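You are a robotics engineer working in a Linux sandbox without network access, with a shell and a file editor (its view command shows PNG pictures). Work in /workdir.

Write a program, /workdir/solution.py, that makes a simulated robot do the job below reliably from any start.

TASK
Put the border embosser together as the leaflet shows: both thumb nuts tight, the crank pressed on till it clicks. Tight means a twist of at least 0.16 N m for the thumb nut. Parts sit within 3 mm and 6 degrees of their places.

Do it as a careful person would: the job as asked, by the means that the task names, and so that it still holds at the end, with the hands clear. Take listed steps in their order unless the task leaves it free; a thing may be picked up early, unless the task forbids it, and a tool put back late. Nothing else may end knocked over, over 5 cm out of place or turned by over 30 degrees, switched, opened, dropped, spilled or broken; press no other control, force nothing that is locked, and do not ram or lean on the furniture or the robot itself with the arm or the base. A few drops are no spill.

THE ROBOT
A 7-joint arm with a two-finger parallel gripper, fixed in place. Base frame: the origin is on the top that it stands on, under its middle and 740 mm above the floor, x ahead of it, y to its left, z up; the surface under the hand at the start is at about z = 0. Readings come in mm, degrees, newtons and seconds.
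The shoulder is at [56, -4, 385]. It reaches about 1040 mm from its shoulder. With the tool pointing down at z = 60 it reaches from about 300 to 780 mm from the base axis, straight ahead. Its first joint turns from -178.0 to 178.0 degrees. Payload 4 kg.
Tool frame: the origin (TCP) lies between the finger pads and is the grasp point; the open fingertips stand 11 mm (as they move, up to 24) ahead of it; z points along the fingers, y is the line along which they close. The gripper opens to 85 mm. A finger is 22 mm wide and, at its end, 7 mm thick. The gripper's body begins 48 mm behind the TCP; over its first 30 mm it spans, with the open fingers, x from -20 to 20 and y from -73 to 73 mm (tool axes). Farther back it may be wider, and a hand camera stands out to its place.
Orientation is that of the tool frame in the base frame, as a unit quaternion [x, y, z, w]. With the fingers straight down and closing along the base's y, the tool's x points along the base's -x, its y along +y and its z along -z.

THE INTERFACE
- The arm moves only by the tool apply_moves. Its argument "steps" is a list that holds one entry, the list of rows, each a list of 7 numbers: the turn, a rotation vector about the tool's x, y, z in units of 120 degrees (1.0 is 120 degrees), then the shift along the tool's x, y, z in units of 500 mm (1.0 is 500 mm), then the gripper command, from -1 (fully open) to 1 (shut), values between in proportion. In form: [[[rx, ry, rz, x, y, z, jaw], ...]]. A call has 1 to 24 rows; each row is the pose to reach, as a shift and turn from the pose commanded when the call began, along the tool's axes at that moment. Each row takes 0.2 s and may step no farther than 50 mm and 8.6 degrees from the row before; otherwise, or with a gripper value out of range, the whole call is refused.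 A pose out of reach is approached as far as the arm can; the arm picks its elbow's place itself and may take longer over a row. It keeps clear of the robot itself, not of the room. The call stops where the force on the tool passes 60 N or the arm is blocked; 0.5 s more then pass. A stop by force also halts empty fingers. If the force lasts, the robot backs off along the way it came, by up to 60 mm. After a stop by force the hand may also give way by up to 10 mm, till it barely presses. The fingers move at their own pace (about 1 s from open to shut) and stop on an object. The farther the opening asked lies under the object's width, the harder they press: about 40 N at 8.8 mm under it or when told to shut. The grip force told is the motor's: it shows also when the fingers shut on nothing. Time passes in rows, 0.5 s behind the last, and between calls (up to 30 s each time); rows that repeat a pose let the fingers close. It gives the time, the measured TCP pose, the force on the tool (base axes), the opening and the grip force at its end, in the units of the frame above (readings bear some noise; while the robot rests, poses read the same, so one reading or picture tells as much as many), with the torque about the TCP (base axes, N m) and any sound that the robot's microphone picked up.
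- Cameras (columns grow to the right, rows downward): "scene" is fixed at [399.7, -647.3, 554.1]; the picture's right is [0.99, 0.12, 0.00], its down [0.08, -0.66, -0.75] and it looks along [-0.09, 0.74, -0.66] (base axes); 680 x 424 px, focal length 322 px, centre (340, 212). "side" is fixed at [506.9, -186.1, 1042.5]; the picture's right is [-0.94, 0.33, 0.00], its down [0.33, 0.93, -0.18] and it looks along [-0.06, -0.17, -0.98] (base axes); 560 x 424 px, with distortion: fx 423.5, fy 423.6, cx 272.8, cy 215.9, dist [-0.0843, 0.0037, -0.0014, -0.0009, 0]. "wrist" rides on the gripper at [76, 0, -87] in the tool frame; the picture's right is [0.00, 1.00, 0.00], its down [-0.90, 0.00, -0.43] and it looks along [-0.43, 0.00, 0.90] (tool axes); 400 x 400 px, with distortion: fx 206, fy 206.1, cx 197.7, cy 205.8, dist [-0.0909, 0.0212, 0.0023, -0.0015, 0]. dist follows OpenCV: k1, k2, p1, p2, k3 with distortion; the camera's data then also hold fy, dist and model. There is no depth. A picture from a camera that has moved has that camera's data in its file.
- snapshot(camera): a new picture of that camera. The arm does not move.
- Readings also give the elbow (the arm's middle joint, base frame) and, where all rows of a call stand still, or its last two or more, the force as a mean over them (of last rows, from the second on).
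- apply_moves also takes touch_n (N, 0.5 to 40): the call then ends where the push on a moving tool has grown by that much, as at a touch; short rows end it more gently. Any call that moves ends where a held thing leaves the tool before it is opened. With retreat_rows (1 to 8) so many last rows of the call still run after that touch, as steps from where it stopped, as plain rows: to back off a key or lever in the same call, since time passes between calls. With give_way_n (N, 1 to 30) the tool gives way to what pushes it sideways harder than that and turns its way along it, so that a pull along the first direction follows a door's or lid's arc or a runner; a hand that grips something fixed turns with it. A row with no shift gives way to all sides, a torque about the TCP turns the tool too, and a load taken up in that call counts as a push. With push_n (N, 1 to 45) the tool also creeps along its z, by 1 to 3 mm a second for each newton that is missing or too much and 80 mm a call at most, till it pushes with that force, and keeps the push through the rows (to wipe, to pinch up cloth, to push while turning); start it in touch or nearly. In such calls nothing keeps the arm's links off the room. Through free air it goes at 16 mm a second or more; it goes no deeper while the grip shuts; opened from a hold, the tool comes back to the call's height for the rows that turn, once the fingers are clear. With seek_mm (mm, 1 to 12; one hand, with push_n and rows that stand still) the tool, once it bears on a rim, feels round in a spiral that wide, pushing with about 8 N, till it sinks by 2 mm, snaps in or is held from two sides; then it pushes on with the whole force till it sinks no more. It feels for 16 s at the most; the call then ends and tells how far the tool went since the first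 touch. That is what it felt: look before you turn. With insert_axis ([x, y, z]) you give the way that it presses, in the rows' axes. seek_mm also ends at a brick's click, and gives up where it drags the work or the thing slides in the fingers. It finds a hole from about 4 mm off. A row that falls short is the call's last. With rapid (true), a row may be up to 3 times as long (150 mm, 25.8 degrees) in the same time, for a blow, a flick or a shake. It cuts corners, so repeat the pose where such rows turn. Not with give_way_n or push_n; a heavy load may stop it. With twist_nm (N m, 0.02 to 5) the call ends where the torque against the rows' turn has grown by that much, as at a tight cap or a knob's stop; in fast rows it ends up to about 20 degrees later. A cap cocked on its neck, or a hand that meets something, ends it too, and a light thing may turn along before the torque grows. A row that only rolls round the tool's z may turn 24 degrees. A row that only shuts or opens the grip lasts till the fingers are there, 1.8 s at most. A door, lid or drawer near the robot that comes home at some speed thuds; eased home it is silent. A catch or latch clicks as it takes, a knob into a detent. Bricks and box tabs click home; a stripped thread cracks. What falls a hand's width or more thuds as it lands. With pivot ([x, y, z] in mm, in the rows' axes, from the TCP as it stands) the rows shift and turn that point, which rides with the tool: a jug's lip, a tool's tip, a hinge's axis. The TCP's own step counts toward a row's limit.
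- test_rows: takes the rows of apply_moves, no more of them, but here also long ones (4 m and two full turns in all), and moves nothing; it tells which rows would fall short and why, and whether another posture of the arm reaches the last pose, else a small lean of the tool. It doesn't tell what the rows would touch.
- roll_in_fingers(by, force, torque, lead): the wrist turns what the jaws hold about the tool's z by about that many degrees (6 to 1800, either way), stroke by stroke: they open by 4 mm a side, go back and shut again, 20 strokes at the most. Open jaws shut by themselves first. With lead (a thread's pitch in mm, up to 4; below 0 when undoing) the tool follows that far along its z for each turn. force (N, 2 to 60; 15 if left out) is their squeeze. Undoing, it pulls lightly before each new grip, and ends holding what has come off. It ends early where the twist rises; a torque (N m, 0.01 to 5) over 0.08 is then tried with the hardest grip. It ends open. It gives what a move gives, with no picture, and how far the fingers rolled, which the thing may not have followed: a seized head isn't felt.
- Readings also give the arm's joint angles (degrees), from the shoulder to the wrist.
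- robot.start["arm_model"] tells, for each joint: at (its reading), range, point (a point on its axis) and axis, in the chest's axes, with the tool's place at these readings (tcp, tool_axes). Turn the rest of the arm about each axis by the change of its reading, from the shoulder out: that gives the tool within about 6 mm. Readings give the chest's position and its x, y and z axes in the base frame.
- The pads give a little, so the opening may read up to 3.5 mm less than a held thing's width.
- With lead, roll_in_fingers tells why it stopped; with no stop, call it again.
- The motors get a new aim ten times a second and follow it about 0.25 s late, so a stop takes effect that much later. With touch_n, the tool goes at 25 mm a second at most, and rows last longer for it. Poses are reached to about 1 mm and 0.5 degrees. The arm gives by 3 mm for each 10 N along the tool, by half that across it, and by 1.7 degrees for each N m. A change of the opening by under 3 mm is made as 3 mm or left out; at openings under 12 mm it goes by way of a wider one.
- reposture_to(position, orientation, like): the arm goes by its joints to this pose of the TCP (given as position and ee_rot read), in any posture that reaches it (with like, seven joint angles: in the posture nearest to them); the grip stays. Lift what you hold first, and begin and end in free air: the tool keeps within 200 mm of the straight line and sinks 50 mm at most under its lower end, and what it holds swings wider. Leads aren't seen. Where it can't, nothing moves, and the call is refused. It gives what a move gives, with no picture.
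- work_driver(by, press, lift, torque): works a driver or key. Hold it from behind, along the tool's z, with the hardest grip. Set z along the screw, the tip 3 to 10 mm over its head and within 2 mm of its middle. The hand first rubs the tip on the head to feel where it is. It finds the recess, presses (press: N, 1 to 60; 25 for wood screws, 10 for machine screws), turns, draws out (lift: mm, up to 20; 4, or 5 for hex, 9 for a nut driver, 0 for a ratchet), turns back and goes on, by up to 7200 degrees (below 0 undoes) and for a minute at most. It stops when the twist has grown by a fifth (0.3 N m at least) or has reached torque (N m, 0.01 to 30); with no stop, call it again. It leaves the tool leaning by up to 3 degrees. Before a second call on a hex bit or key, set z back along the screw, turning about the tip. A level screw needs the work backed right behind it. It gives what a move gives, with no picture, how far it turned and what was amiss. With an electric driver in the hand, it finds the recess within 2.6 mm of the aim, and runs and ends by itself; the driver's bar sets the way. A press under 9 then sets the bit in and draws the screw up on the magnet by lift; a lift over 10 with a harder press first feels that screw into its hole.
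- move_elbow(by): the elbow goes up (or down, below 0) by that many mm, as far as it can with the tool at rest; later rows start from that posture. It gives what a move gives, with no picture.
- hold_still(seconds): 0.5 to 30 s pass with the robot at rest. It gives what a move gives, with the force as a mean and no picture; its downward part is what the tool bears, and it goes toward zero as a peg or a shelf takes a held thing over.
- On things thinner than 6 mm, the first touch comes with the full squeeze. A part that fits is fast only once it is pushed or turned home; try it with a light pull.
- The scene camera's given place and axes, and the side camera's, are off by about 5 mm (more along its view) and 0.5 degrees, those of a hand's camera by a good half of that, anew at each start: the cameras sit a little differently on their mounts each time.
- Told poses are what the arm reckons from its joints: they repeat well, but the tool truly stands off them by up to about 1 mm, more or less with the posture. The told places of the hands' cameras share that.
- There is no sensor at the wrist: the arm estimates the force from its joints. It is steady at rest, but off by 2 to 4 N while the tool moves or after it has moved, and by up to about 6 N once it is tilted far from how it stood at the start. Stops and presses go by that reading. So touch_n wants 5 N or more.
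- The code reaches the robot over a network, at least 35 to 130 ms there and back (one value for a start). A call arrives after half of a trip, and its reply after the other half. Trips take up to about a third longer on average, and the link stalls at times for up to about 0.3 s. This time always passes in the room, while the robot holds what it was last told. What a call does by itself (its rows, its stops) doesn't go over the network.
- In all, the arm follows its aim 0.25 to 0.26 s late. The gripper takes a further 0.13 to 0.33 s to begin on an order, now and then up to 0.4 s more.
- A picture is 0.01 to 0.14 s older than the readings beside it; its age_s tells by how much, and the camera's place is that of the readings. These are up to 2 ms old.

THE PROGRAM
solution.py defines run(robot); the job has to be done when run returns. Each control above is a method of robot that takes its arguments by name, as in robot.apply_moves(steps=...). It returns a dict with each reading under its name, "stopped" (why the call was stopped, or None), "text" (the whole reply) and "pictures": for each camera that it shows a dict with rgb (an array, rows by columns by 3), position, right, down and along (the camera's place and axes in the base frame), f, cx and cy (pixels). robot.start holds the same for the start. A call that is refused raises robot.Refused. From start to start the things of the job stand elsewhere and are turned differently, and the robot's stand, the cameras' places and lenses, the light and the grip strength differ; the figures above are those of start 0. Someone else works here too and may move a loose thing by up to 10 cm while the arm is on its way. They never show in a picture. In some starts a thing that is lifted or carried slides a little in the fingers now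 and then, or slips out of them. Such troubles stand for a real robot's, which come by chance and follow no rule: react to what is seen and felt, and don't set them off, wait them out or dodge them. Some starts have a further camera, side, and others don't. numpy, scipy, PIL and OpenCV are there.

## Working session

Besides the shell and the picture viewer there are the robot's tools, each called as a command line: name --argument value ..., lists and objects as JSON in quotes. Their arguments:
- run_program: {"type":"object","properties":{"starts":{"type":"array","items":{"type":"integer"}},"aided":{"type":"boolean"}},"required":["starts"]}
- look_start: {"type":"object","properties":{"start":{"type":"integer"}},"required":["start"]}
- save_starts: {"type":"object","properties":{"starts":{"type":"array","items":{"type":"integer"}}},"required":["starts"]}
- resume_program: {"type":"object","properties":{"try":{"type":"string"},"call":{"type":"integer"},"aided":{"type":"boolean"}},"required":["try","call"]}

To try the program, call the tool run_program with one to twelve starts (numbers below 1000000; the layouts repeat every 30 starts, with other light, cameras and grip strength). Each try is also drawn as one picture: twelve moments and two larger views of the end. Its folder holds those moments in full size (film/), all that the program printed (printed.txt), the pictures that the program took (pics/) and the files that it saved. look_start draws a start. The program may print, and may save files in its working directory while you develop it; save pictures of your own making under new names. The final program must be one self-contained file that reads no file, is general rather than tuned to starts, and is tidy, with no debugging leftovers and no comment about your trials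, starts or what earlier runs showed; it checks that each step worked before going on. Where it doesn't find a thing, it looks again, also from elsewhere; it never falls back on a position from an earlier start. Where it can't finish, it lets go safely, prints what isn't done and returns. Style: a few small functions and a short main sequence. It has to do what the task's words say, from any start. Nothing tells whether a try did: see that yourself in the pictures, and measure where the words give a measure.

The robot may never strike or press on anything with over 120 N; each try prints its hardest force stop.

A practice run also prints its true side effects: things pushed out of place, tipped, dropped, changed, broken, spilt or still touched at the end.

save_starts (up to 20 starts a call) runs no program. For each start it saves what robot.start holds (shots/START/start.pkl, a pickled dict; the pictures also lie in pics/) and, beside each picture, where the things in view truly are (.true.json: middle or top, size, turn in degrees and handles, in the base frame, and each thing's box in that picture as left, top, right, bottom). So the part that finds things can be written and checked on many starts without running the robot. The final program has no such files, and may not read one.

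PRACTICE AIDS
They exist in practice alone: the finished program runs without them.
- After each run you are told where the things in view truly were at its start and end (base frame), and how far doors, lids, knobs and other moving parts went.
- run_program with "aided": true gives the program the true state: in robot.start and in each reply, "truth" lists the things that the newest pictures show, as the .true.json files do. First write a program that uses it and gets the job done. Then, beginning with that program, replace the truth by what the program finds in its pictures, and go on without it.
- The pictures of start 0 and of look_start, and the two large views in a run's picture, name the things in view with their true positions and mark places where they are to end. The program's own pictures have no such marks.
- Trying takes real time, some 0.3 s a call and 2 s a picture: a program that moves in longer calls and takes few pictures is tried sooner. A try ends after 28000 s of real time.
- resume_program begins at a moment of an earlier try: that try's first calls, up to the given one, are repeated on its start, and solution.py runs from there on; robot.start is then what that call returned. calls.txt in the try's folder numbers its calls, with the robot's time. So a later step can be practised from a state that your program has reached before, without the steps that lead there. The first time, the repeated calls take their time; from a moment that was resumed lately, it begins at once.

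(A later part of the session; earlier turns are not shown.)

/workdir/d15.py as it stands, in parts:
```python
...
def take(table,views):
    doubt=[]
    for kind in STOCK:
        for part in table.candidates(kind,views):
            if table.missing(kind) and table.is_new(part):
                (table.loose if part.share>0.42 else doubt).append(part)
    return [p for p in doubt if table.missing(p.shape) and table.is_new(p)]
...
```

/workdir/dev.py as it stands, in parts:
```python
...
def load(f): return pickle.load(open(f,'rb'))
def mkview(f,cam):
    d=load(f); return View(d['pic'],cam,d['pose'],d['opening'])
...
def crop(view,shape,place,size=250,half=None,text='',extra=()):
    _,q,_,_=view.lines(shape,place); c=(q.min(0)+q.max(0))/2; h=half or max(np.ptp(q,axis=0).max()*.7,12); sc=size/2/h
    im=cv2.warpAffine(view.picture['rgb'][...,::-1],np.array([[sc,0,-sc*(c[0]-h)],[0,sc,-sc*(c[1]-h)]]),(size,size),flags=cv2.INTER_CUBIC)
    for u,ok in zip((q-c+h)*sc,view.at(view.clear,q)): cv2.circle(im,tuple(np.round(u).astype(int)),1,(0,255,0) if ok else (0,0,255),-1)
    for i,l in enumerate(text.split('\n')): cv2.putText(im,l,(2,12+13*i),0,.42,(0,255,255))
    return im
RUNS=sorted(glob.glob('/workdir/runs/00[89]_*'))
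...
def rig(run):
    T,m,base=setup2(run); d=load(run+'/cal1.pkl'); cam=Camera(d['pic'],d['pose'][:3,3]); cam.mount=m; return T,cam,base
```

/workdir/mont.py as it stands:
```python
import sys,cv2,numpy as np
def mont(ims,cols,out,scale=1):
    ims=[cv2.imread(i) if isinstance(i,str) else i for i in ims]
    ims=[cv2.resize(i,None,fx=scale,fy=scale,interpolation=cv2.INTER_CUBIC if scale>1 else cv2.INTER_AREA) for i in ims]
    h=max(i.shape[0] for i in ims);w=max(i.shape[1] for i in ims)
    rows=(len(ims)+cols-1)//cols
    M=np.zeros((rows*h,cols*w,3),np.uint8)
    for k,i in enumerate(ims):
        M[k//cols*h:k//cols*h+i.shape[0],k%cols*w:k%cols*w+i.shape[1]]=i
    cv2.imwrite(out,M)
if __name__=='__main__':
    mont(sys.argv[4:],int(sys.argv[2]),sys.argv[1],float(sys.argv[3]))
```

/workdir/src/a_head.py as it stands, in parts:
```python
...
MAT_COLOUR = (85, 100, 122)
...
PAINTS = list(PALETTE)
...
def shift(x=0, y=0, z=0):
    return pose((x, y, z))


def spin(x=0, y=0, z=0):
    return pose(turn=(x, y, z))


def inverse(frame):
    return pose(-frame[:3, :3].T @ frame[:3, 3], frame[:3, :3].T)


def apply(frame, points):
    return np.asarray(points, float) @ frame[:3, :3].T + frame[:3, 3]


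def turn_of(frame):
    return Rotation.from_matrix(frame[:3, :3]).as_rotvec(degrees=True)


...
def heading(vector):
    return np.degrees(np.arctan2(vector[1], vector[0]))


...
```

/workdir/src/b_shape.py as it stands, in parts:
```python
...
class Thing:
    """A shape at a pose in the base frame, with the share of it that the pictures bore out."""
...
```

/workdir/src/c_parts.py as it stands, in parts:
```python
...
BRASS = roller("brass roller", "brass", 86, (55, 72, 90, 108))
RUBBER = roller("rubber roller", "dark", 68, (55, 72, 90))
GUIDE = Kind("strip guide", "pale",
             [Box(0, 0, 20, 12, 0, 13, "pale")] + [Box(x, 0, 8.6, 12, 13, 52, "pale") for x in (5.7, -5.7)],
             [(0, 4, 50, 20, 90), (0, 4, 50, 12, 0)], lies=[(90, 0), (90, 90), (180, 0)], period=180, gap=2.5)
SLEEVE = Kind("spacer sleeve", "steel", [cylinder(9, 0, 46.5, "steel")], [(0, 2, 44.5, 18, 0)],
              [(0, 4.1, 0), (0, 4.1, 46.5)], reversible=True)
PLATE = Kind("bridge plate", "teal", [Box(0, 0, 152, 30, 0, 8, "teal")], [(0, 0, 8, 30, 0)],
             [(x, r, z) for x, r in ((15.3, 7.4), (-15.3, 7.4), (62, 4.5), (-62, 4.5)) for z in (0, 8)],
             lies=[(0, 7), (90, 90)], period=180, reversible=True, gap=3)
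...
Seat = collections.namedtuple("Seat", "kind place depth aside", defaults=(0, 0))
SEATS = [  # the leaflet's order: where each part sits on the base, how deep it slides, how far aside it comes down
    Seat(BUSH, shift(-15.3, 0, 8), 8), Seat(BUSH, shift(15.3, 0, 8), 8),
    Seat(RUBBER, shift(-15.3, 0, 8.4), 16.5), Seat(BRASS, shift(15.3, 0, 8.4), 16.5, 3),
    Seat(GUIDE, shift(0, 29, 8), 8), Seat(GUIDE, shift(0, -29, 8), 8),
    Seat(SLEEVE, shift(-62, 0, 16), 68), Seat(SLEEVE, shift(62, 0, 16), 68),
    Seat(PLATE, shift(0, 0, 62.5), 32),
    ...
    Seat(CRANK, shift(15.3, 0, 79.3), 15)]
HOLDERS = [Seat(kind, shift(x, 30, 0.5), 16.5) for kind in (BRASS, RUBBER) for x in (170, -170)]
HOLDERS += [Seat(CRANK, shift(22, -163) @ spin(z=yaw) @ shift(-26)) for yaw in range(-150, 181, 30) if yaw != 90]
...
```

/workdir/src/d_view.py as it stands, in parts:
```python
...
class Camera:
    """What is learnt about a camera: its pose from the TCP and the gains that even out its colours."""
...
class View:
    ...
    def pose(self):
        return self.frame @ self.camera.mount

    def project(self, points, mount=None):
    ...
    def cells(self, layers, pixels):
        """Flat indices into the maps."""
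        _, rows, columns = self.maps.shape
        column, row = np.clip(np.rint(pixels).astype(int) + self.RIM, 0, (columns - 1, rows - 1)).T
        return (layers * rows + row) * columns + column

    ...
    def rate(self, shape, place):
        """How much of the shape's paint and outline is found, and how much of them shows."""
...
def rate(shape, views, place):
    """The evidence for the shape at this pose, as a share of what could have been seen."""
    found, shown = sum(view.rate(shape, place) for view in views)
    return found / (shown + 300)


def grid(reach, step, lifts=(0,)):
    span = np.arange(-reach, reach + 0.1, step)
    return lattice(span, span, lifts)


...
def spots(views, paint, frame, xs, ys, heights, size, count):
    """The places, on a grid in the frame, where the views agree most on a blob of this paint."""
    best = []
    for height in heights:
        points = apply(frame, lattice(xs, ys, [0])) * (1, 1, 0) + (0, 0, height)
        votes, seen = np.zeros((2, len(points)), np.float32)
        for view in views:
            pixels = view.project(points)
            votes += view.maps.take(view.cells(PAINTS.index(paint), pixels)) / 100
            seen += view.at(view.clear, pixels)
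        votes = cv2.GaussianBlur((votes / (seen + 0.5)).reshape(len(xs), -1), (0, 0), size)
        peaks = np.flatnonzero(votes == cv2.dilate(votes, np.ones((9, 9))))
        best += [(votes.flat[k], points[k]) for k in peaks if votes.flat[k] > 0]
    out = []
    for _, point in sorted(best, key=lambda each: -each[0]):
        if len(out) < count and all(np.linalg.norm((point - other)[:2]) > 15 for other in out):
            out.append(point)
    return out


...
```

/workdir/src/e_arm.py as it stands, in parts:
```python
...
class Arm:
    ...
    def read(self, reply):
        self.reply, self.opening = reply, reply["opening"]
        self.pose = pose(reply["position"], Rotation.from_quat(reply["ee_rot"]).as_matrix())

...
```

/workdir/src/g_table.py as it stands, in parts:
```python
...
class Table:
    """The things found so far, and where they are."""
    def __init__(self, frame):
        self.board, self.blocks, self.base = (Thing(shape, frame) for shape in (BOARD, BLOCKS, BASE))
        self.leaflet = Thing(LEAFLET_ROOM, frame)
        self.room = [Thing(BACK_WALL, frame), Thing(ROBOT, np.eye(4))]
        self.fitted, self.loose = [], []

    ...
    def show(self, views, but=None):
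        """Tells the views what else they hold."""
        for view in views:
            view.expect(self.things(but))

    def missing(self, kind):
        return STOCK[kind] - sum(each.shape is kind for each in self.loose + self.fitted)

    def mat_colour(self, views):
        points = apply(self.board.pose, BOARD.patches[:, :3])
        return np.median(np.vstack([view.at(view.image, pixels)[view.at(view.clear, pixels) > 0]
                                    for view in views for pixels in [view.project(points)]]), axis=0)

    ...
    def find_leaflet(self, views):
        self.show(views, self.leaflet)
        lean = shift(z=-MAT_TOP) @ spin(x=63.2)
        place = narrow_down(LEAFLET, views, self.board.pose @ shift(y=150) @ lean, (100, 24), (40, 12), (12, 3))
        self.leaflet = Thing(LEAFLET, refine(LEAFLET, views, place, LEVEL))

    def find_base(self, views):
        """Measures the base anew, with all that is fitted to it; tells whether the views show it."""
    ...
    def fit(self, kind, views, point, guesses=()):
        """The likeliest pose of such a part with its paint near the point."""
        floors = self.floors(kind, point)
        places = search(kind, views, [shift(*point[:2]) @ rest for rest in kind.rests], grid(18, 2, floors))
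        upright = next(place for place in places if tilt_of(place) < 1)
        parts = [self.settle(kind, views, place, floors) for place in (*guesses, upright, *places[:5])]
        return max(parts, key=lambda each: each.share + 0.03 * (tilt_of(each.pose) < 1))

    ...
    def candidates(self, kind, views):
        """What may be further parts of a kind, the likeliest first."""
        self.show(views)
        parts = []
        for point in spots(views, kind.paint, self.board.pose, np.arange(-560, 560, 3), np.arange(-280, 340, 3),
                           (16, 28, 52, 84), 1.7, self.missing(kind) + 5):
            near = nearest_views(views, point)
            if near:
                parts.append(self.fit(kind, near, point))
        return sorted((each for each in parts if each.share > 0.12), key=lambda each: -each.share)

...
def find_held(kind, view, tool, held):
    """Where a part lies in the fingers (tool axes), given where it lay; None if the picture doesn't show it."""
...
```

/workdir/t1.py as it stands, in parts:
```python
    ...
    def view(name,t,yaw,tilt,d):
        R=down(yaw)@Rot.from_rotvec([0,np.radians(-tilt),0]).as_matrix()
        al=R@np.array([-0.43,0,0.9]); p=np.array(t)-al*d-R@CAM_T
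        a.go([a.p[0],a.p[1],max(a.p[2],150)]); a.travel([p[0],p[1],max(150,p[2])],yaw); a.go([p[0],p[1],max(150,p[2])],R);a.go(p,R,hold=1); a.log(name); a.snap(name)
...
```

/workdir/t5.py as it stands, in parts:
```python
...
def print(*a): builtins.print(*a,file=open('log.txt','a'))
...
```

```bash
cd /workdir && python3 - <<'E'
p='src/d_view.py'; s=open(p).read()
s=s.replace("votes += view.maps.take(view.cells(PAINTS.index(paint), pixels)) / 100","votes += np.maximum(view.maps.take(view.cells(PAINTS.index(paint), pixels)), -10) / 100")
s=s.replace("if votes.flat[k] > 0]","if votes.flat[k] > 0.05]")
open(p,'w').write(s)
E
export OMP_NUM_THREADS=1; (python3 d15.py 0 > l0 2>&1 &  python3 d15.py 1 > l1 2>&1; wait); cat l0 l1 | grep -v board
```

```text
   pla 0.60; rol 0.43; rol 0.44 E3; cra 0.49 E4 t81/75; gui 0.55; gui 0.48; bus 0.52; bus 0.47; bus 0.44; ?nut 0.42; ?nut 0.41 E7 t7/0; ?nut 0.41; ?nut 0.24 E426 t102/0; ?nut 0.24 E421 t102/0; ?nut 0.21 E7 t71/0; ?sle 0.36 E235 t99/0; ?sle 0.36 E235 t82/0; ?sle 0.31 E253 t75/0; ?sle 0.27 E250 t74/0; ?sle 0.26 E235 t74/0; ?sle 0.25 E327 t77/0; ?sle 0.20 E266 t99/0;
   pla 0.55; rol 0.44; rol 0.47 E6; cra 0.59; gui 0.55; nut 0.49; nut 0.45; bus 0.57; bus 0.50 E3 t6/0; bus 0.49 E4; sle 0.53 E3 t7/0; ?gui 0.31 E14 t175/0; ?gui 0.28 E316 t103/0; ?gui 0.26 E315 t97/0; ?gui 0.21 E310 t89/0; ?gui 0.15 E233; ?bus 0.36 E5; ?sle 0.36 E241 t99/0; ?sle 0.35 E236 t98/0; ?sle 0.35 E236 t82/0; ?sle 0.29 E252 t75/0; ?sle 0.25 E322 t98/0; ?sle 0.21 E265 t80/0;
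   pla 0.58; rol 0.44 E6; rol 0.51; cra 0.53; gui 0.55; gui 0.54; nut 0.43; bus 0.58; bus 0.55 t7/0; bus 0.46 E4; sle 0.54; ?nut 0.41; ?nut 0.41; ?nut 0.12 E21 t91/0; ?bus 0.42; ?bus 0.27 E22 t109/0; ?bus 0.21 E18 t144/90; ?sle 0.36 E241 t82/0; ?sle 0.34 E236 t98/0; ?sle 0.34 E236 t98/0; ?sle 0.30 E255 t74/0; ?sle 0.21 E324 t97/0; ?sle 0.14 E174 t21/0;
   pla 0.59; rol 0.50; rol 0.46 E16; cra 0.53; gui 0.53; gui 0.53; nut 0.43; nut 0.42; bus 0.57; bus 0.56 t8/0; bus 0.54; bus 0.45 E6; sle 0.54; sle 0.51 E4 t9/0;
   pla 0.56; rol 0.46; cra 0.48 E3 t103/90; gui 0.48; gui 0.44 E313 t90/0; nut 0.43; bus 0.51; bus 0.49; ?rol 0.39; ?rol 0.39; ?nut 0.37; ?nut 0.36; ?nut 0.26 E204 t113/0; ?nut 0.18 E414 t91/0; ?nut 0.15 E209 t37/0; ?bus 0.41 t8/0; ?bus 0.23 E9 t0/59; ?bus 0.22 E266 t90/0; ?sle 0.34 E236 t82/0; ?sle 0.33 E83 t11/0; ?sle 0.33 E98 t76/0; ?sle 0.33 E238 t99/0; ?sle 0.30 E243 t99/0; ?sle 0.28 E255 t106/0; ?sle 0.27 E255 t75/0;
   pla 0.59; rol 0.49 E6; rol 0.50; cra 0.57; gui 0.51; gui 0.50; nut 0.44; bus 0.54; bus 0.50 E3 t12/0; sle 0.53; ?nut 0.40 E4 t17/38; ?nut 0.26 E6 t10/38; ?nut 0.20 E278 t118/0; ?bus 0.26 E15 t127/59; ?bus 0.23 E3 t11/59; ?sle 0.39 E310 t75/0; ?sle 0.38 E311 t104/0; ?sle 0.36 E241 t98/0; ?sle 0.32 E238 t98/0; ?sle 0.30 E256 t75/0; ?sle 0.19 E272 t113/0;
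   pla 0.56; rol 0.44; cra 0.57; gui 0.51; gui 0.49; nut 0.53; bus 0.54; bus 0.51; bus 0.50; bus 0.49; sle 0.56; ?rol 0.26 E19 t108/73; ?rol 0.21 E39 t54/73; ?sle 0.34 E235 t96/0; ?sle 0.32 E242 t82/0; ?sle 0.30 E237 t82/0; ?sle 0.20 E213 t13/0; ?sle 0.17 E194 t18/0; ?sle 0.17 E193 t16/0;
   pla 0.60; rol 0.44 E6; gui 0.54; gui 0.53; nut 0.50; nut 0.45; bus 0.58; bus 0.58; bus 0.54 t11/0; bus 0.51; ?cra 0.30; ?sle 0.37 E237 t81/0; ?sle 0.37 E236 t99/0; ?sle 0.33 E279 t98/0; ?sle 0.29 E234 t100/0; ?sle 0.23 E268 t83/0; ?sle 0.16 E215 t12/0;
   pla 0.57; rol 0.46; rol 0.54; cra 0.53; gui 0.52; gui 0.51; nut 0.45 t9/0; nut 0.44; bus 0.54; bus 0.52; bus 0.49; bus 0.45; sle 0.54; sle 0.52;
   pla 0.58 E14 t10/0; rol 0.44 E6; rol 0.47 E7; cra 0.55; gui 0.52; gui 0.51; bus 0.56 t8/0; bus 0.50; bus 0.49; bus 0.48 t8/0; ?nut 0.40 E4; ?nut 0.40; ?nut 0.39; ?sle 0.32 E241 t82/0; ?sle 0.32 E239 t82/0; ?sle 0.31 E236 t98/0; ?sle 0.31 E236 t82/0; ?sle 0.27 E233 t81/0; ?sle 0.22 E298 t89/0; ?sle 0.20 E303 t88/0;
```

```bash
cd /workdir && cat > d16.py <<'E'
from dev import *
o=[]
for run in (RUNS[3],RUNS[8]):
  T,cam,base=rig(run); W=Table(base)
  V=[mkview(g,cam) for g in sorted(glob.glob(run+'/lo*.pkl'))]
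  cam.gains=MAT_COLOUR/W.mat_colour(V); W.find_leaflet(V); W.show(V)
  C=W.candidates(SLEEVE,V); print([apply(inverse(base),c.middle).round() for c in C])
  r=[]
  for v in V:
    im=v.picture['rgb'][...,::-1].copy()
    for c in C: cv2.circle(im,tuple(v.project(c.middle).astype(int)),5,(0,0,255),1)
    r.append(im)
  o.append(np.hstack(r))
cv2.imwrite('v/a.png',np.vstack(o))
E
python3 d16.py
```

```text
[array([-253.,   48.,   14.]), array([254.,  54.,   5.]), array([ 328., -261.,    1.]), array([253.,  45.,  15.]), array([-254.,   52.,    6.]), array([ 335., -260.,    2.]), array([-213., -158.,   13.])]
[array([255.,  53.,   6.]), array([ 350., -261.,    1.]), array([254.,  49.,   6.]), array([-253.,   44.,   24.]), array([ 336., -261.,    1.]), array([ 336., -261.,    1.]), array([-253.,   47.,    9.])]
```

View /workdir/v/a.png

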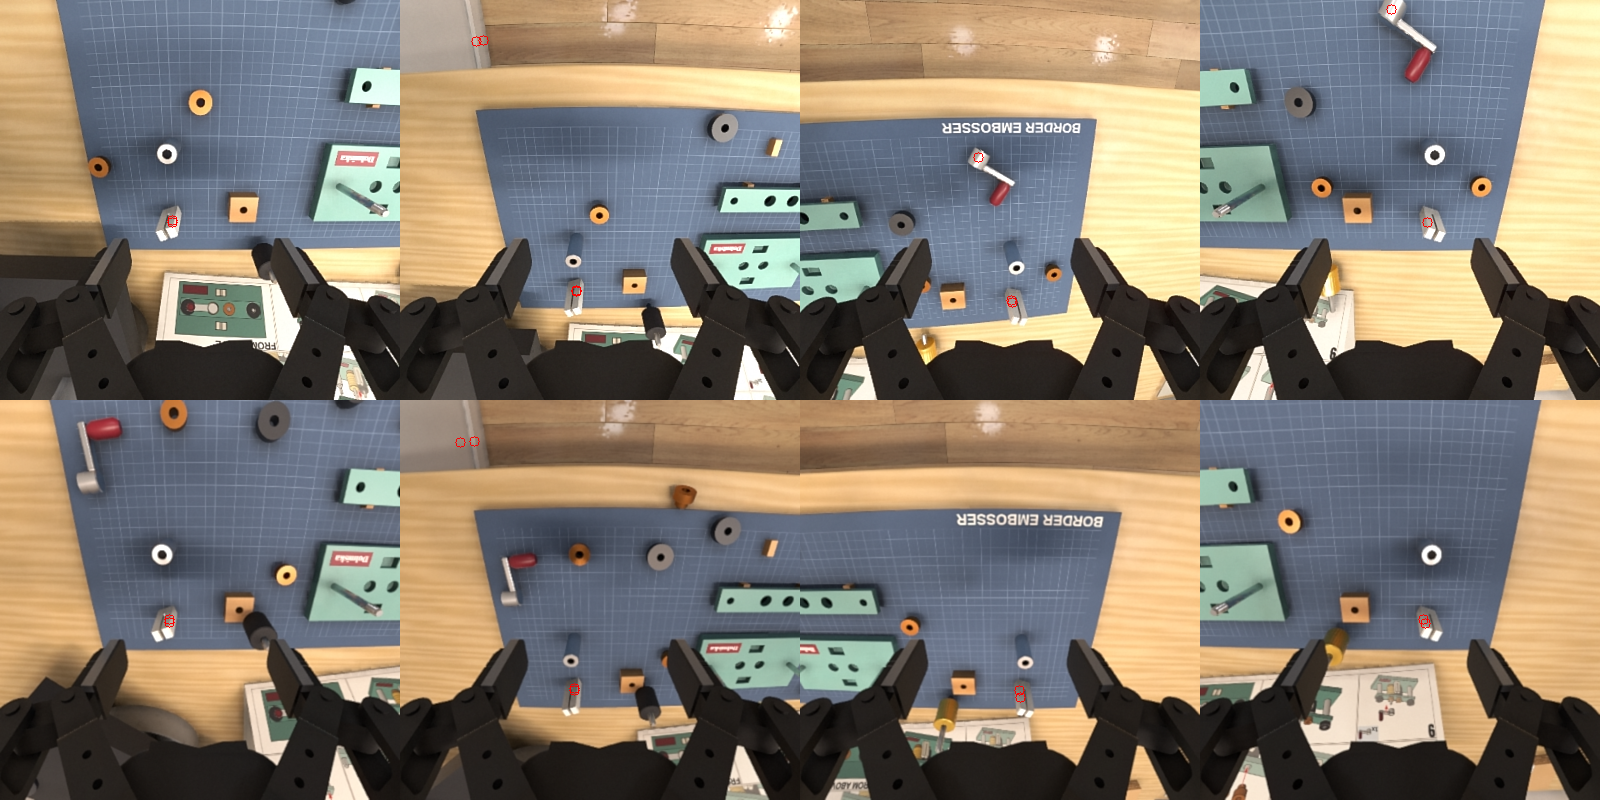

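```bash
cd /workdir && python3 - <<'E'
p='src/d_view.py'; s=open(p).read()
s=s.replace("""        votes = cv2.GaussianBlur((votes / (seen + 0.5)).reshape(len(xs), -1), (0, 0), size)
""","""        votes = (votes / (seen + 0.5)).reshape(len(xs), -1)
        votes = cv2.GaussianBlur(votes, (0, 0), size) - 0.8 * np.maximum(cv2.GaussianBlur(votes, (0, 0), 4 * size), 0)
""")
open(p,'w').write(s)
p='src/g_table.py'; s=open(p).read()
s=s.replace("""np.arange(-560, 560, 3), np.arange(-280, 340, 3),
                           (16, 28, 52, 84), 1.7, self.missing(kind) + 5):""","""np.arange(-560, 560, 3), np.arange(-240, 340, 3),
                           (16, 28, 52, 84), 8 if kind is PLATE else 1.7, self.missing(kind) + 6):""")
s=s.replace("grid(18, 2, floors))","grid(40 if kind is PLATE else 18, 2, floors))")
s=s.replace("self.fitted, self.loose = [], []","self.fitted, self.loose = [], [Thing(PLATE, frame @ HOLDERS[0].place)]")
s=s.replace("(self.board, self.blocks, self.base, *self.fitted], point, 1, count=int(2 * kind.radius) + 20)","XX")
open(p,'w').write(s)
p='src/c_parts.py'; s=open(p).read()
s=s.replace("HOLDERS = [Seat(kind, shift(x, 30, 0.5), 16.5) for kind in (BRASS, RUBBER) for x in (170, -170)]","HOLDERS = [Seat(PLATE, shift(0, -102, 10))]\nHOLDERS += [Seat(kind, shift(x, 30, 0.5), 16.5) for kind in (BRASS, RUBBER) for x in (170, -170)]")
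open(p,'w').write(s)
E
sed -i 's/for part in table.candidates(kind,views):/for part in table.candidates(kind,views) if table.missing(kind) else ():/' d15.py
export OMP_NUM_THREADS=1; (python3 d15.py 0 > l0 2>&1 &  python3 d15.py 1 > l1 2>&1; wait); cat l0 l1 | grep -v board
cat > d17.py <<'E'
from dev import *
# find_held / find_base on the held and over pictures
for run in sorted(glob.glob('runs/012_*')):
    B,m=load(run+'/base.pk'); d=load(run+'/00cal.pkl'); cam=Camera(d['pic'],d['pose'][:3,3]); cam.mount=m
    W=Table(B); W.loose=[]; cam.gains=MAT_COLOUR/W.mat_colour([mkview(f,cam) for f in glob.glob(run+'/*cal.pkl')])
    tips=[9,9,30,30,32,32,26,26,1.5,9,9,5,5]; ims=[]; o=''
    for seat,tip,f in zip(SEATS,tips,sorted(glob.glob(run+'/*over.pkl'))):
        d=load(f); v=mkview(f,cam); K=seat.kind; tool=d['pose']
        held=inverse(spin(z=90*(K is GUIDE))@shift(z=tip+23)@spin(y=180))
        W.show([v]); res=[]
        for off in (np.eye(4),shift(2,0,-5)@spin(y=6),shift(-2,0,2)@spin(y=-8)):
            h=find_held(K,v,tool,off@held); res.append(np.r_[(h[:3,3]-held[:3,3]),turn_of(h@inverse(held))[1]])
            if len(res)==1: h0=h
        part=Thing(K,tool@h0); sh=rate(K,[v],part.pose); W.loose=[part]; b0=W.base.pose; W.find_base([v]); e=inverse(b0)@W.base.pose
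        print(f"{K.name[:8]:8} {sh:.2f}",*[r.round(1) for r in res],'base %.2f'%W.base.share,e[:2,3].round(1),'%.2f'%heading(e[:3,0]))
        ims.append(crop(v,K,part.pose,220,text=K.name))
        W.loose=[]; part.pose=W.base.pose@seat.place; W.fitted.append(part)
    cv2.imwrite(f'v/h{run[-2:]}.png',np.vstack([np.hstack((ims+[ims[0]*0]*14)[k:k+7]) for k in (0,7)]))
E
python3 d17.py
```

```text
   pla 1.00; rol 0.43; rol 0.44 E3; cra 0.49 E4 t81/75; gui 0.55; gui 0.48; bus 0.52; bus 0.47; bus 0.44; sle 0.55 E3 t6/0; sle 0.48 E3 t7/0; ?nut 0.41; ?nut 0.39; ?nut 0.25 E423 t102/0; ?nut 0.25 E425 t102/0; ?nut 0.21 E8 t71/0; ?nut 0.12 E12 t80/0; ?bus 0.39 E3;
   pla 1.00; rol 0.43; rol 0.45; cra 0.59; gui 0.55; nut 0.48; nut 0.45; bus 0.57; bus 0.52; bus 0.50 E3 t6/0; sle 0.53 E3 t7/0; sle 0.53; ?gui 0.34 E300 t89/0; ?gui 0.25 E312 t83/0; ?bus 0.36 E5;
   pla 1.00; rol 0.43; rol 0.51; cra 0.53; gui 0.55; gui 0.54; nut 0.44 E4; bus 0.58; bus 0.57; bus 0.46 E4; bus 0.46 E12; sle 0.54; sle 0.53 E4 t8/0; ?nut 0.41;
   pla 1.00; rol 0.50; rol 0.47; cra 0.53 E3; gui 0.53; gui 0.52; nut 0.43; nut 0.43; bus 0.57; bus 0.56 t8/0; bus 0.54; bus 0.42 E6; sle 0.53; sle 0.51 E4 t9/0;
   pla 1.00; rol 0.46; cra 0.50 E4 t103/90; gui 0.48; gui 0.44 E302 t91/0; nut 0.43; bus 0.48; bus 0.48; sle 0.52; sle 0.49; ?rol 0.40; ?rol 0.39; ?nut 0.37 E395 t94/0; ?nut 0.37; ?nut 0.37; ?nut 0.18 E415 t90/0; ?bus 0.39 t6/0; ?bus 0.23 E9 t0/59; ?bus 0.23 E5 t0/59;
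   pla 1.00; rol 0.49 E6; rol 0.50; cra 0.57; gui 0.51; gui 0.50; nut 0.48 E3; nut 0.44; bus 0.53; bus 0.50 E3 t12/0; bus 0.43; sle 0.53 E4 t7/0; sle 0.53 E4 t9/0; ?bus 0.26 E15 t127/59; ?bus 0.23 E8 t121/59;
   pla 1.00; rol 0.44; cra 0.57; gui 0.51; gui 0.49; nut 0.53; bus 0.54; bus 0.52; bus 0.51; bus 0.49 E4; sle 0.56; sle 0.54 E4 t9/0; ?rol 0.26; ?rol 0.26 E8; ?rol 0.15 E25 t57/73; ?nut 0.35; ?nut 0.16 E5 t128/0;
   pla 1.00; rol 0.44 E6; gui 0.54; gui 0.53; nut 0.49; nut 0.45 E7 t8/0; bus 0.58; bus 0.58; bus 0.53 E3 t10/0; bus 0.51; sle 0.54; sle 0.51 E3 t6/0; ?cra 0.18 E20 t0/90; ?cra 0.16 E29 t0/90;
   pla 1.00; rol 0.46; rol 0.54 t96/83; cra 0.53; gui 0.52; gui 0.51; nut 0.45 t9/0; nut 0.44; bus 0.55; bus 0.51; bus 0.49; bus 0.46 E3; sle 0.54; sle 0.52;
   pla 1.00; rol 0.44 E6; rol 0.46; cra 0.55; gui 0.52; gui 0.51; bus 0.56 t12/0; bus 0.50; bus 0.50 t6/0; bus 0.47; sle 0.51; ?nut 0.39; ?nut 0.39 E8; ?nut 0.38 E6 t12/0; ?nut 0.16 E12 t33/44; ?sle 0.32 E241 t98/0; ?sle 0.31 E236 t98/0; ?sle 0.27 E259 t90/0; ?sle 0.20 E301 t93/0; ?sle 0.19 E303 t88/0; ?sle 0.15 E213 t10/0;
bush     0.34 [-0.7  0.3 -0.9 -3.8] [ 3.7  0.2 -7.6 -2.5] [-5.7  0.2  6.6 -4.4] base 0.58 [-0.  -0.6] -0.12
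bush     0.23 [-0.3  0.3 -0.4 -0.8] [ 3.7  0.3 -8.1 -2.8] [-5.9  0.3  7.  -4. ] base 0.52 [-0.2 -0. ] -0.04
rubber r 0.35 [-1.3  0.2  0.5 -1. ] [ -3.3   0.6  -6.4 -13.2] [-3.1  0.4  4.9  1.4] base 0.59 [0.1 0.1] 0.07
brass ro 0.17 [-0.5  0.6  0.2 -0.4] [ 1.  -0.1 -4.1 -2.2] [-8.7  0.9  2.4 -7.2] base 0.55 [ 0.1 -0.1] -0.01
strip gu 0.00 [-0.  0.  0. -0.] [ 7.7 -0.  -5.3  6. ] [-9.7  0.   1.5 -8. ] base 0.00 [0. 0.] 0.00
strip gu 0.06 [-0.1  0.6 -0.2 -0.1] [ 7.8  0.4 -5.3  6. ] [-7.5  0.5  5.8 -3.9] base 0.56 [0.2 0.2] 0.13
bush     0.45 [-0.4 -0.2 -1.2  0.1] [ 4.8 -0.1 -6.4  5.8] [-6.  -0.1  3.4 -7.6] base 0.61 [ 0.3 -0.3] 0.05
bush     0.46 [-0.3 -0.2 -0.7  0.4] [ 4.9 -0.2 -6.   6. ] [-5.9 -0.2  3.7 -7.6] base 0.65 [-0.1  0. ] -0.03
rubber r 0.35 [-0.7 -0.2  0.1 -0.7] [ 0.4 -0.1 -7.  -6.1] [-4.3 -0.1  4.8  0.6] base 0.63 [ 0.2 -0.2] -0.07
brass ro 0.35 [-1.8 -0.3  1.  -2.7] [-0.6 -0.3 -2.2 -5. ] [-2.2  0.   4.1  0.9] base 0.64 [-0.2  0.2] 0.06
strip gu 0.24 [-0.  -0.4 -0.8  0.4] [ 7.9 -0.4 -5.1  6.1] [-9.5 -0.4  1.6 -7.8] base 0.58 [0.3 0.3] 0.03
strip gu 0.25 [-0.4 -0.1 -0.8 -0.2] [ 5.5  0.2 -6.2  1.8] [-6.  -0.1  7.7  0.4] base 0.50 [-0.3  0.3] 0.13
spacer s 0.31 [-0.2 -0.2 -1.   0.2] [ 7.  -0.2 -5.1  5.6] [-8.7  0.1  1.6 -7.4] base 0.60 [-0.1 -0.7] -0.41
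spacer s 0.34 [ 0.  -0.2 -0.4  0.4] [ 7.2 -0.2 -4.6  5.7] [-8.8 -0.5  1.8 -7.6] base 0.56 [0.2 0.4] 0.20
bridge p 0.29 [ 0.1 -0.2 -0.8 -0.1] [ 4.3 -0.5 -5.4  1.3] [-5.2 -0.1  6.5 -3.2] base 0.55 [-0.2 -0.4] 0.05
bush     0.34 [ 0.  -0.1  0.  -0.1] [ 5.2 -0.2 -5.3  5.6] [-4.8 -0.1  8.1 -0.3] base 0.48 [0.2 0. ] 0.00
bush     0.44 [-0.2 -0.1 -0.6  0.1] [ 5.  -0.2 -6.   6. ] [-5.8 -0.1  3.9 -8. ] base 0.43 [-0.4  0.3] 0.00
thumb nu 0.22 [ 0.3 -0.2  1.1 -0.4] [ 5.1 -0.2 -4.   5.5] [ -6.7  -0.1   7.6 -11.6] base 0.49 [ 0.6 -0.2] -0.10
thumb nu 0.44 [-0.7 -0.1 -0.8  0.2] [ 4.6 -0.1 -6.4  5.8] [-5.1 -0.2  3.5 -7.5] base 0.49 [-1.4 -1.5] 1.31
bush     0.42 [-0.3  0.4 -0.6 -0.7] [ 5.1  0.3 -6.   5.3] [-5.7  0.3  3.9 -7.9] base 0.60 [-0.1 -0.6] -0.15
bush     0.35 [-0.3  0.3 -0.4 -0.7] [ 5.2  0.3 -5.6  5.6] [-5.7  0.   6.3 -4.2] base 0.53 [-0.2  0.2] -0.03
rubber r 0.36 [-1.1  0.6 -0.1 -0.8] [ -1.9   0.4  -6.4 -10.3] [-3.5  0.5  3.8  1.1] base 0.59 [ 0.3 -0.1] 0.05
brass ro 0.38 [-0.4  0.3 -0.1 -0.6] [ 0.3  0.4 -3.3 -3. ] [-8.4  0.3  2.3 -6.9] base 0.54 [-0.2  0.2] -0.03
strip gu 0.00 [-0.  0.  0. -0.] [ 7.7  0.  -5.3  6. ] [-9.7  0.   1.5 -8. ] base 0.00 [0. 0.] -0.00
strip gu 0.11 [-1.8  0.5 -2.6 -3.4] [ 7.6  0.4 -5.4  5.9] [-7.6  0.4  7.8 -3.8] base 0.58 [ 0.7 -0. ] 0.15
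```

```bash
cd /workdir && python3 - <<'E'
s=open('d17.py').read()
s=s.replace("(np.eye(4),shift(2,0,-5)@spin(y=6),shift(-2,0,2)@spin(y=-8))","(np.eye(4),shift(0,0,-5),shift(z=12)@spin(y=8)@shift(z=-12),shift(z=9)@spin(y=-12)@shift(z=-12))")
open('d17.py','w').write(s)
E
python3 d17.py | sed -n '3,19p'; python3 -c "
import cv2,numpy as np
cv2.imwrite('v/a.png',np.vstack([cv2.imread('v/h52.png'),cv2.imread('v/h27.png')[:220]]))"
```

```text
rubber r 0.35 [-1.3  0.2  0.5 -1. ] [-3.8  0.1 -0.5 -7.2] [ 5.7  0.4 -0.2  7.9] [-1.7  0.3  1.7 -0.1] base 0.59 [0.1 0.1] 0.07
brass ro 0.17 [-0.5  0.6  0.2 -0.4] [-1.4  0.6 -0.2 -1.9] [ 5.2  0.8 -0.1  7.3] [-1.1  0.6 -0.7 -2.1] base 0.55 [ 0.1 -0.1] -0.01
strip gu 0.00 [-0.  0.  0. -0.] [-0.  0. -5. -0.] [ 6.  -0.  -0.4  8. ] [ -8.9   0.   -3.9 -12. ] base 0.00 [0. 0.] 0.00
strip gu 0.06 [-0.1  0.6 -0.2 -0.1] [-0.   0.6 -5.1 -0. ] [ 5.9  0.6 -0.4  8. ] [ -8.5   0.4  -3.6 -11.6] base 0.56 [0.2 0.2] 0.13
bush     0.45 [-0.4 -0.2 -1.2  0.1] [ 0.4 -0.2 -2.7 -0. ] [ 1.1 -0.2 -3.4  0.5] [-2.1 -0.2  1.3 -0.3] base 0.61 [ 0.3 -0.3] 0.05
bush     0.46 [-0.3 -0.2 -0.7  0.4] [ 0.6 -0.2 -2.2  0.3] [ 1.8 -0.2 -2.6  3.3] [-2.2 -0.2  1.9 -0.3] base 0.65 [-0.1  0. ] -0.03
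rubber r 0.35 [-0.7 -0.2  0.1 -0.7] [-1.  -0.2 -0.5 -1.9] [-0.3 -0.2 -0.5 -0.9] [-1.7 -0.3  0.8 -1.4] base 0.63 [ 0.2 -0.2] -0.07
brass ro 0.35 [-1.8 -0.3  1.  -2.7] [-1.9 -0.3  1.  -2.9] [ 0.7 -0.1  0.5  1.3] [-1.1 -0.3  0.5 -2.4] base 0.64 [-0.2  0.2] 0.06
strip gu 0.24 [-0.  -0.4 -0.8  0.4] [-4.  -0.3 -7.6 -8.4] [ 5.9 -0.4 -1.   8.3] [ -8.6  -0.4  -3.6 -11.6] base 0.58 [0.3 0.3] 0.03
strip gu 0.25 [-0.4 -0.1 -0.8 -0.2] [-0.3 -0.1 -2.  -1.3] [7.1 0.1 1.1 9.2] [-5.   0.1  2.1 -2.7] base 0.50 [-0.3  0.3] 0.13
spacer s 0.31 [-0.2 -0.2 -1.   0.2] [-0.2 -0.2 -1.   0.2] [ 4.7 -0.2 -1.1  7.2] [-4.3 -0.2  1.1 -2.9] base 0.60 [-0.1 -0.7] -0.41
spacer s 0.34 [ 0.  -0.2 -0.4  0.4] [-0.1 -0.2 -0.1  0.6] [ 3.4 -0.2 -1.6  3.7] [-4.6 -0.5  1.9 -3.1] base 0.56 [0.2 0.4] 0.20
bridge p 0.29 [ 0.1 -0.2 -0.8 -0.1] [ 0.2 -0.3 -2.1  0.7] [ 1.3 -0.3 -1.9  0.1] [-1.  -0.3  0.7 -0.7] base 0.55 [-0.2 -0.4] 0.05
bush     0.34 [ 0.  -0.1  0.  -0.1] [ 0.  -0.1 -0.  -0.1] [ 1.6 -0.2 -2.2  0.4] [-2.6 -0.1  2.6 -3.4] base 0.48 [0.2 0. ] 0.00
bush     0.44 [-0.2 -0.1 -0.6  0.1] [ 0.6 -0.2 -2.1 -0.1] [ 1.2 -0.2 -2.7  0.3] [-2.1 -0.1  2.2 -0.3] base 0.43 [-0.4  0.3] 0.00
thumb nu 0.22 [ 0.3 -0.2  1.1 -0.4] [ -2.5  -0.2   1.3 -24.5] [ 1.  -0.2  0.3  0. ] [ -4.1  -0.2   4.7 -24.4] base 0.49 [ 0.6 -0.2] -0.10
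thumb nu 0.44 [-0.7 -0.1 -0.8  0.2] [ -2.9  -0.2  -2.8 -24.6] [ 1.3 -0.1 -2.3  7.5] [ -4.3  -0.2  -0.2 -24.6] base 0.49 [-1.4 -1.5] 1.31
```

View /workdir/v/a.png

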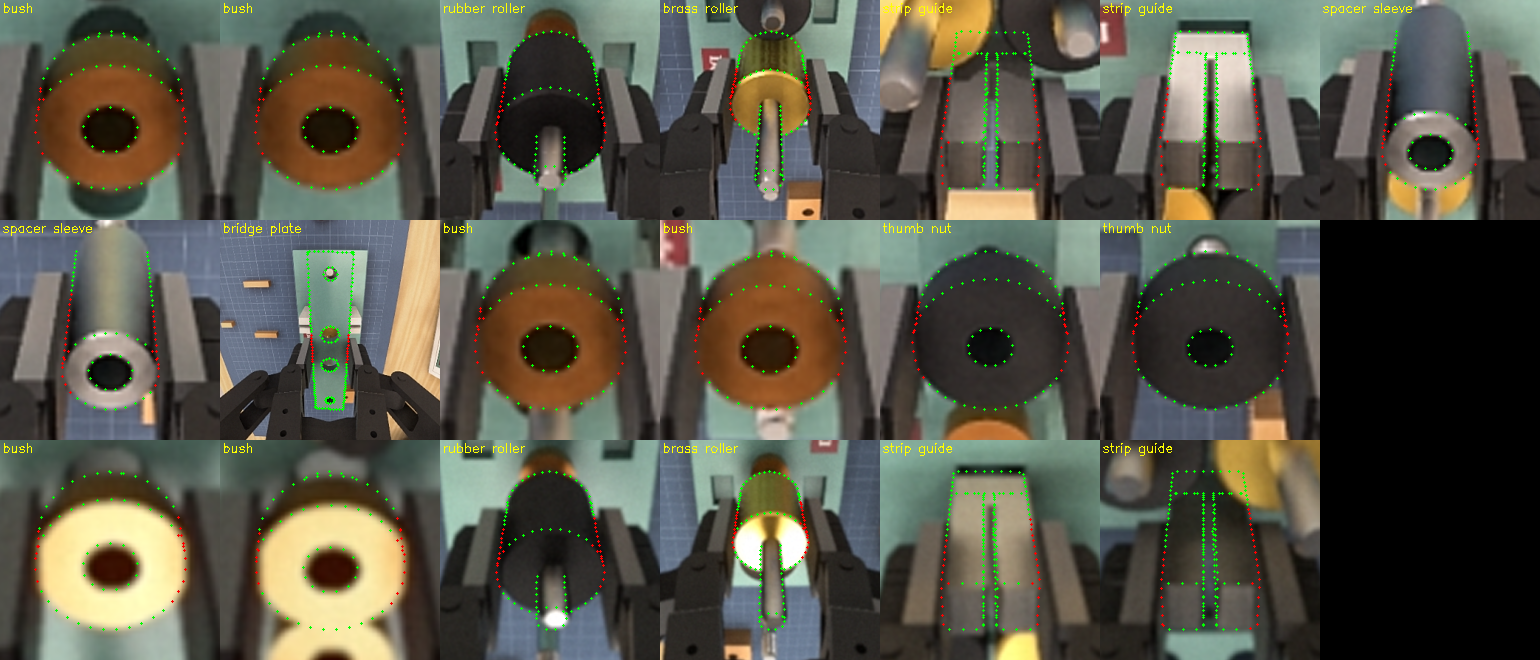

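```bash
cd /workdir && grep -A14 "== thumb" runs/012_start52/log.txt | cut -c1-260 | grep -v "err\|>> {}" | head -30; cat runs/013_start52/log.txt | cut -c1-200 | head -20; grep -h "stopped\|STOP" runs/01[01]_start2*/log.txt | cut -c1-330 | grep -v "touch" | head -5
```

```text
== thumb nut [724.0, -65.0, 15.0]
  fit [723.3 -65.3  15.6] 0.042737328837899734
  at t 399.0 pos [722.7, -65.0, 36.3] F [-0.8, 0.7, 0.2] M [-0.3, 0.02, 0.13] op 44.4 0.0 None None
  grip t 400.9 pos [722.5, -65.5, 36.5] F [0.2, 0.3, 0.0] M [-0.32, 0.15, 0.25] op 28.0 37.7 None None
  lifted t 403.1 pos [723.1, -64.6, 66.3] F [-0.4, 1.2, -0.6] M [-0.22, -0.06, 0.12] op 27.6 37.0 None None
  over t 410.6 pos [505.9, -41.0, 126.0] F [-0.8, 0.3, -0.7] M [0.0, 0.02, 0.11] op 27.6 37.3 None None
  down dz 13.5 t 412.1 pos [506.0, -40.2, 119.9] F [-2.0, 2.2, 0.2] M [-0.18, 0.07, 0.27] op 27.6 37.3 stopped in row 4: the force on the tool changed by as much as was asked; the commanded pose now lies on the row's line, as far along as the tool got None
      >> {'stopped in row 4': "the force on the tool changed by as much as was asked; the commanded pose now lies on the row's line, as far along as the tool got"} ["stopped in row 4: the force on the tool changed by as much as was asked; the commanded pose no
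  roll dz 11.7 t 476.2 pos [506.6, -40.6, 118.1] F [1.6, 1.0, 0.7] M [-0.25, 0.18, 0.11] op 41.6 0.0 None None
      >> {'mean force': [1.37, 0.98, 0.56], 'fingers rolled': 890.0, 'strokes': 6} []
  roll dz 13.7 t 519.9 pos [503.3, -48.4, 120.1] F [0.3, 0.7, 0.2] M [-0.28, 0.18, 0.13] op 0.0 27.1 the grip shut on nothing None
      >> {'fingers rolled': 360.0, 'strokes': 3} ['stopped: the grip shut on nothing']
  roll dz 13.7 t 522.0 pos [503.5, -48.5, 120.1] F [0.6, 0.9, 0.1] M [-0.29, 0.17, 0.13] op 0.0 27.7 the jaws are shut, and hold nothing None
--
== thumb nut [604.0, 132.0, 15.0]
  fit [603.5 131.3  16. ] 0.04825899062104633
  at t 540.3 pos [604.2, 131.1, 36.2] F [0.5, 1.1, 0.0] M [-0.23, 0.1, -0.01] op 44.8 0.1 None None
  grip t 542.3 pos [604.2, 131.1, 36.2] F [0.5, 1.0, 0.3] M [-0.21, 0.11, -0.01] op 28.0 37.3 None None
  lifted t 544.6 pos [603.4, 131.7, 65.9] F [-0.1, 0.7, -0.5] M [-0.18, 0.05, 0.19] op 28.0 37.1 None None
  over t 552.6 pos [419.0, 47.1, 125.6] F [0.8, 0.5, 1.0] M [-0.04, 0.23, 0.12] op 28.0 37.3 None None
  down dz 13.4 t 554.0 pos [418.6, 47.4, 119.8] F [-0.1, -0.6, 1.3] M [0.01, 0.21, 0.23] op 28.0 36.8 stopped in row 3: the force on the tool changed by as much as was asked; the commanded pose now lies on the row's line, as far along as the tool got None
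      >> {'stopped in row 3': "the force on the tool changed by as much as was asked; the commanded pose now lies on the row's line, as far along as the tool got"} ["stopped in row 3: the force on the tool changed by as much as was asked; the commanded pose no
  roll dz 11.1 t 618.0 pos [419.7, 47.0, 117.5] F [0.2, 0.1, 0.4] M [0.02, -0.09, 0.14] op 41.6 0.2 None None
      >> {'mean force': [0.1, -0.14, 0.39], 'fingers rolled': 890.0, 'strokes': 6} []
  roll dz 8.4 t 678.2 pos [420.0, 47.4, 114.8] F [-0.7, 0.8, -0.6] M [-0.29, -0.01, 0.03] op 41.6 0.1 None None
      >> {'mean force': [-0.66, 0.76, -0.45], 'fingers rolled': 720.0, 'strokes': 5} []
  roll dz 7.7 t 754.1 pos [419.3, 45.8, 114.1] F [-0.8, 0.4, -0.1] M [-0.16, 0.03, 0.13] op 41.3 0.1 None None
['stopped', 'text', 'time_s', 'position', 'ee_rot', 'wrist_force', 'moment', 'opening', 'finger_force', 'joint angles', 'elbow', "joints allow a turn about the tool's z of", 'chest position', 'chest a
    [('thumb nut', [507.0, -41.0, 98.0], -111.0, 0), ('embosser base', [463.0, 4.0, 50.0], 135.0, 0)]
roll dz -0.8 t 432.7 pos [506.2, -40.1, 119.1] F [-0.6, 0.1, -0.3] M [-0.12, -0.01, 0.3] op 41.6 0.0 None None
      >> {'mean force': [-0.58, -0.09, -0.38], 'fingers rolled': 180.0, 'strokes': 3} []
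    [('thumb nut', [507.0, -40.0, 93.0], 69.0, 0), ('embosser base', [463.0, 4.0, 50.0], 135.0, 0)]
roll dz -1.3 t 453.9 pos [507.0, -40.6, 118.6] F [0.7, 0.3, -0.1] M [-0.1, 0.06, 0.02] op 41.6 0.1 None None
      >> {'mean force': [0.41, 0.19, 0.0], 'fingers rolled': 180.0, 'strokes': 3} []
    [('thumb nut', [507.0, -40.0, 93.0], -110.0, 0), ('embosser base', [463.0, 4.0, 50.0], 135.0, 0)]
roll dz -2.1 t 474.6 pos [506.9, -40.5, 117.8] F [-1.1, 1.1, 0.3] M [-0.16, -0.17, 0.21] op 41.6 0.0 None None
      >> {'mean force': [-1.18, 1.14, 0.32], 'fingers rolled': 180.0, 'strokes': 3} []
    [('thumb nut', [507.0, -40.0, 92.0], 69.0, 0), ('embosser base', [463.0, 4.0, 50.0], 135.0, 0)]
roll dz -2.6 t 495.5 pos [506.6, -40.0, 117.3] F [0.9, 0.5, 0.1] M [-0.06, -0.01, 0.12] op 41.6 0.0 None None
      >> {'mean force': [0.84, 0.27, 0.06], 'fingers rolled': 180.0, 'strokes': 3} []
    [('thumb nut', [507.0, -40.0, 91.0], -111.0, 0), ('embosser base', [463.0, 4.0, 50.0], 135.0, 0)]
roll dz -3.7 t 516.5 pos [507.0, -39.7, 116.2] F [-0.2, -0.4, -0.1] M [0.09, 0.03, 0.08] op 41.6 0.1 None None
      >> {'mean force': [-0.07, -0.34, -0.04], 'fingers rolled': 180.0, 'strokes': 3} []
    [('thumb nut', [507.0, -40.0, 91.0], 69.0, 0), ('embosser base', [463.0, 4.0, 50.0], 135.0, 0)]
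roll dz -4.1 t 537.5 pos [507.4, -40.0, 115.8] F [-0.6, 0.3, -0.4] M [-0.1, -0.09, -0.04] op 41.6 0.0 None None
      >> {'mean force': [-0.46, 0.2, -0.23], 'fingers rolled': 180.0, 'strokes': 3} []
    [('thumb nut', [507.0, -40.0, 90.0], -111.0, 0), ('embosser base', [463.0, 4.0, 50.0], 135.0, 0)]
  down dz -0.8 t 79.0 pos [452.6, 14.2, 48.2] F [0.5, 0.2, 1.0] M [-0.1, 0.01, 0.03] op 22.0 11.8 stopped in row 4: the force on the tool changed by as much as was asked; the commanded pose now lies on the row's line, as far along as the tool got None
      >> time_s: 79.0 | position: [452.6, 14.2, 48.2] | ee_rot: [0.923, -0.384, -0.001, 0.001] | wrist_force: [0.5, 0.2, 1.0] | moment: [-0.1, 0.01, 0.03] | opening: 22.0 | finger_force: 11.8 | joint angles: [4.9, 48.7, 4.2, 117.1, -12.3, 14.8, -35.3] | elbow: [376.2, 20.9, 661.9] | joints allow a turn about the tool's z of: [19
  down dz -0.5 t 104.4 pos [473.9, -6.8, 70.5] F [0.0, -0.4, 1.1] M [0.07, -0.13, 0.0] op 29.5 10.4 stopped in row 5: the force on the tool changed by as much as was asked; the commanded pose now lies on the row's line, as far along as the tool got None
      >> time_s: 104.4 | position: [473.9, -6.8, 70.5] | ee_rot: [0.924, -0.383, 0.001, 0.001] | wrist_force: [0.0, -0.4, 1.1] | moment: [0.07, -0.13, 0.0] | opening: 29.5 | finger_force: 10.4 | joint angles: [3.0, 46.4, 5.6, 113.5, -10.8, 20.5, -34.0] | elbow: [364.9, 10.1, 675.0] | joints allow a turn about the tool's z of: [1
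  down dz 8.1 t 128.5 pos [451.0, 15.0, 79.1] F [-0.1, 0.8, -2.3] M [0.12, -0.01, 0.12] op 29.5 11.6 stopped in row 6: the force on the tool changed by as much as was asked; the commanded pose now lies on the row's line, as far along as the tool got None
```

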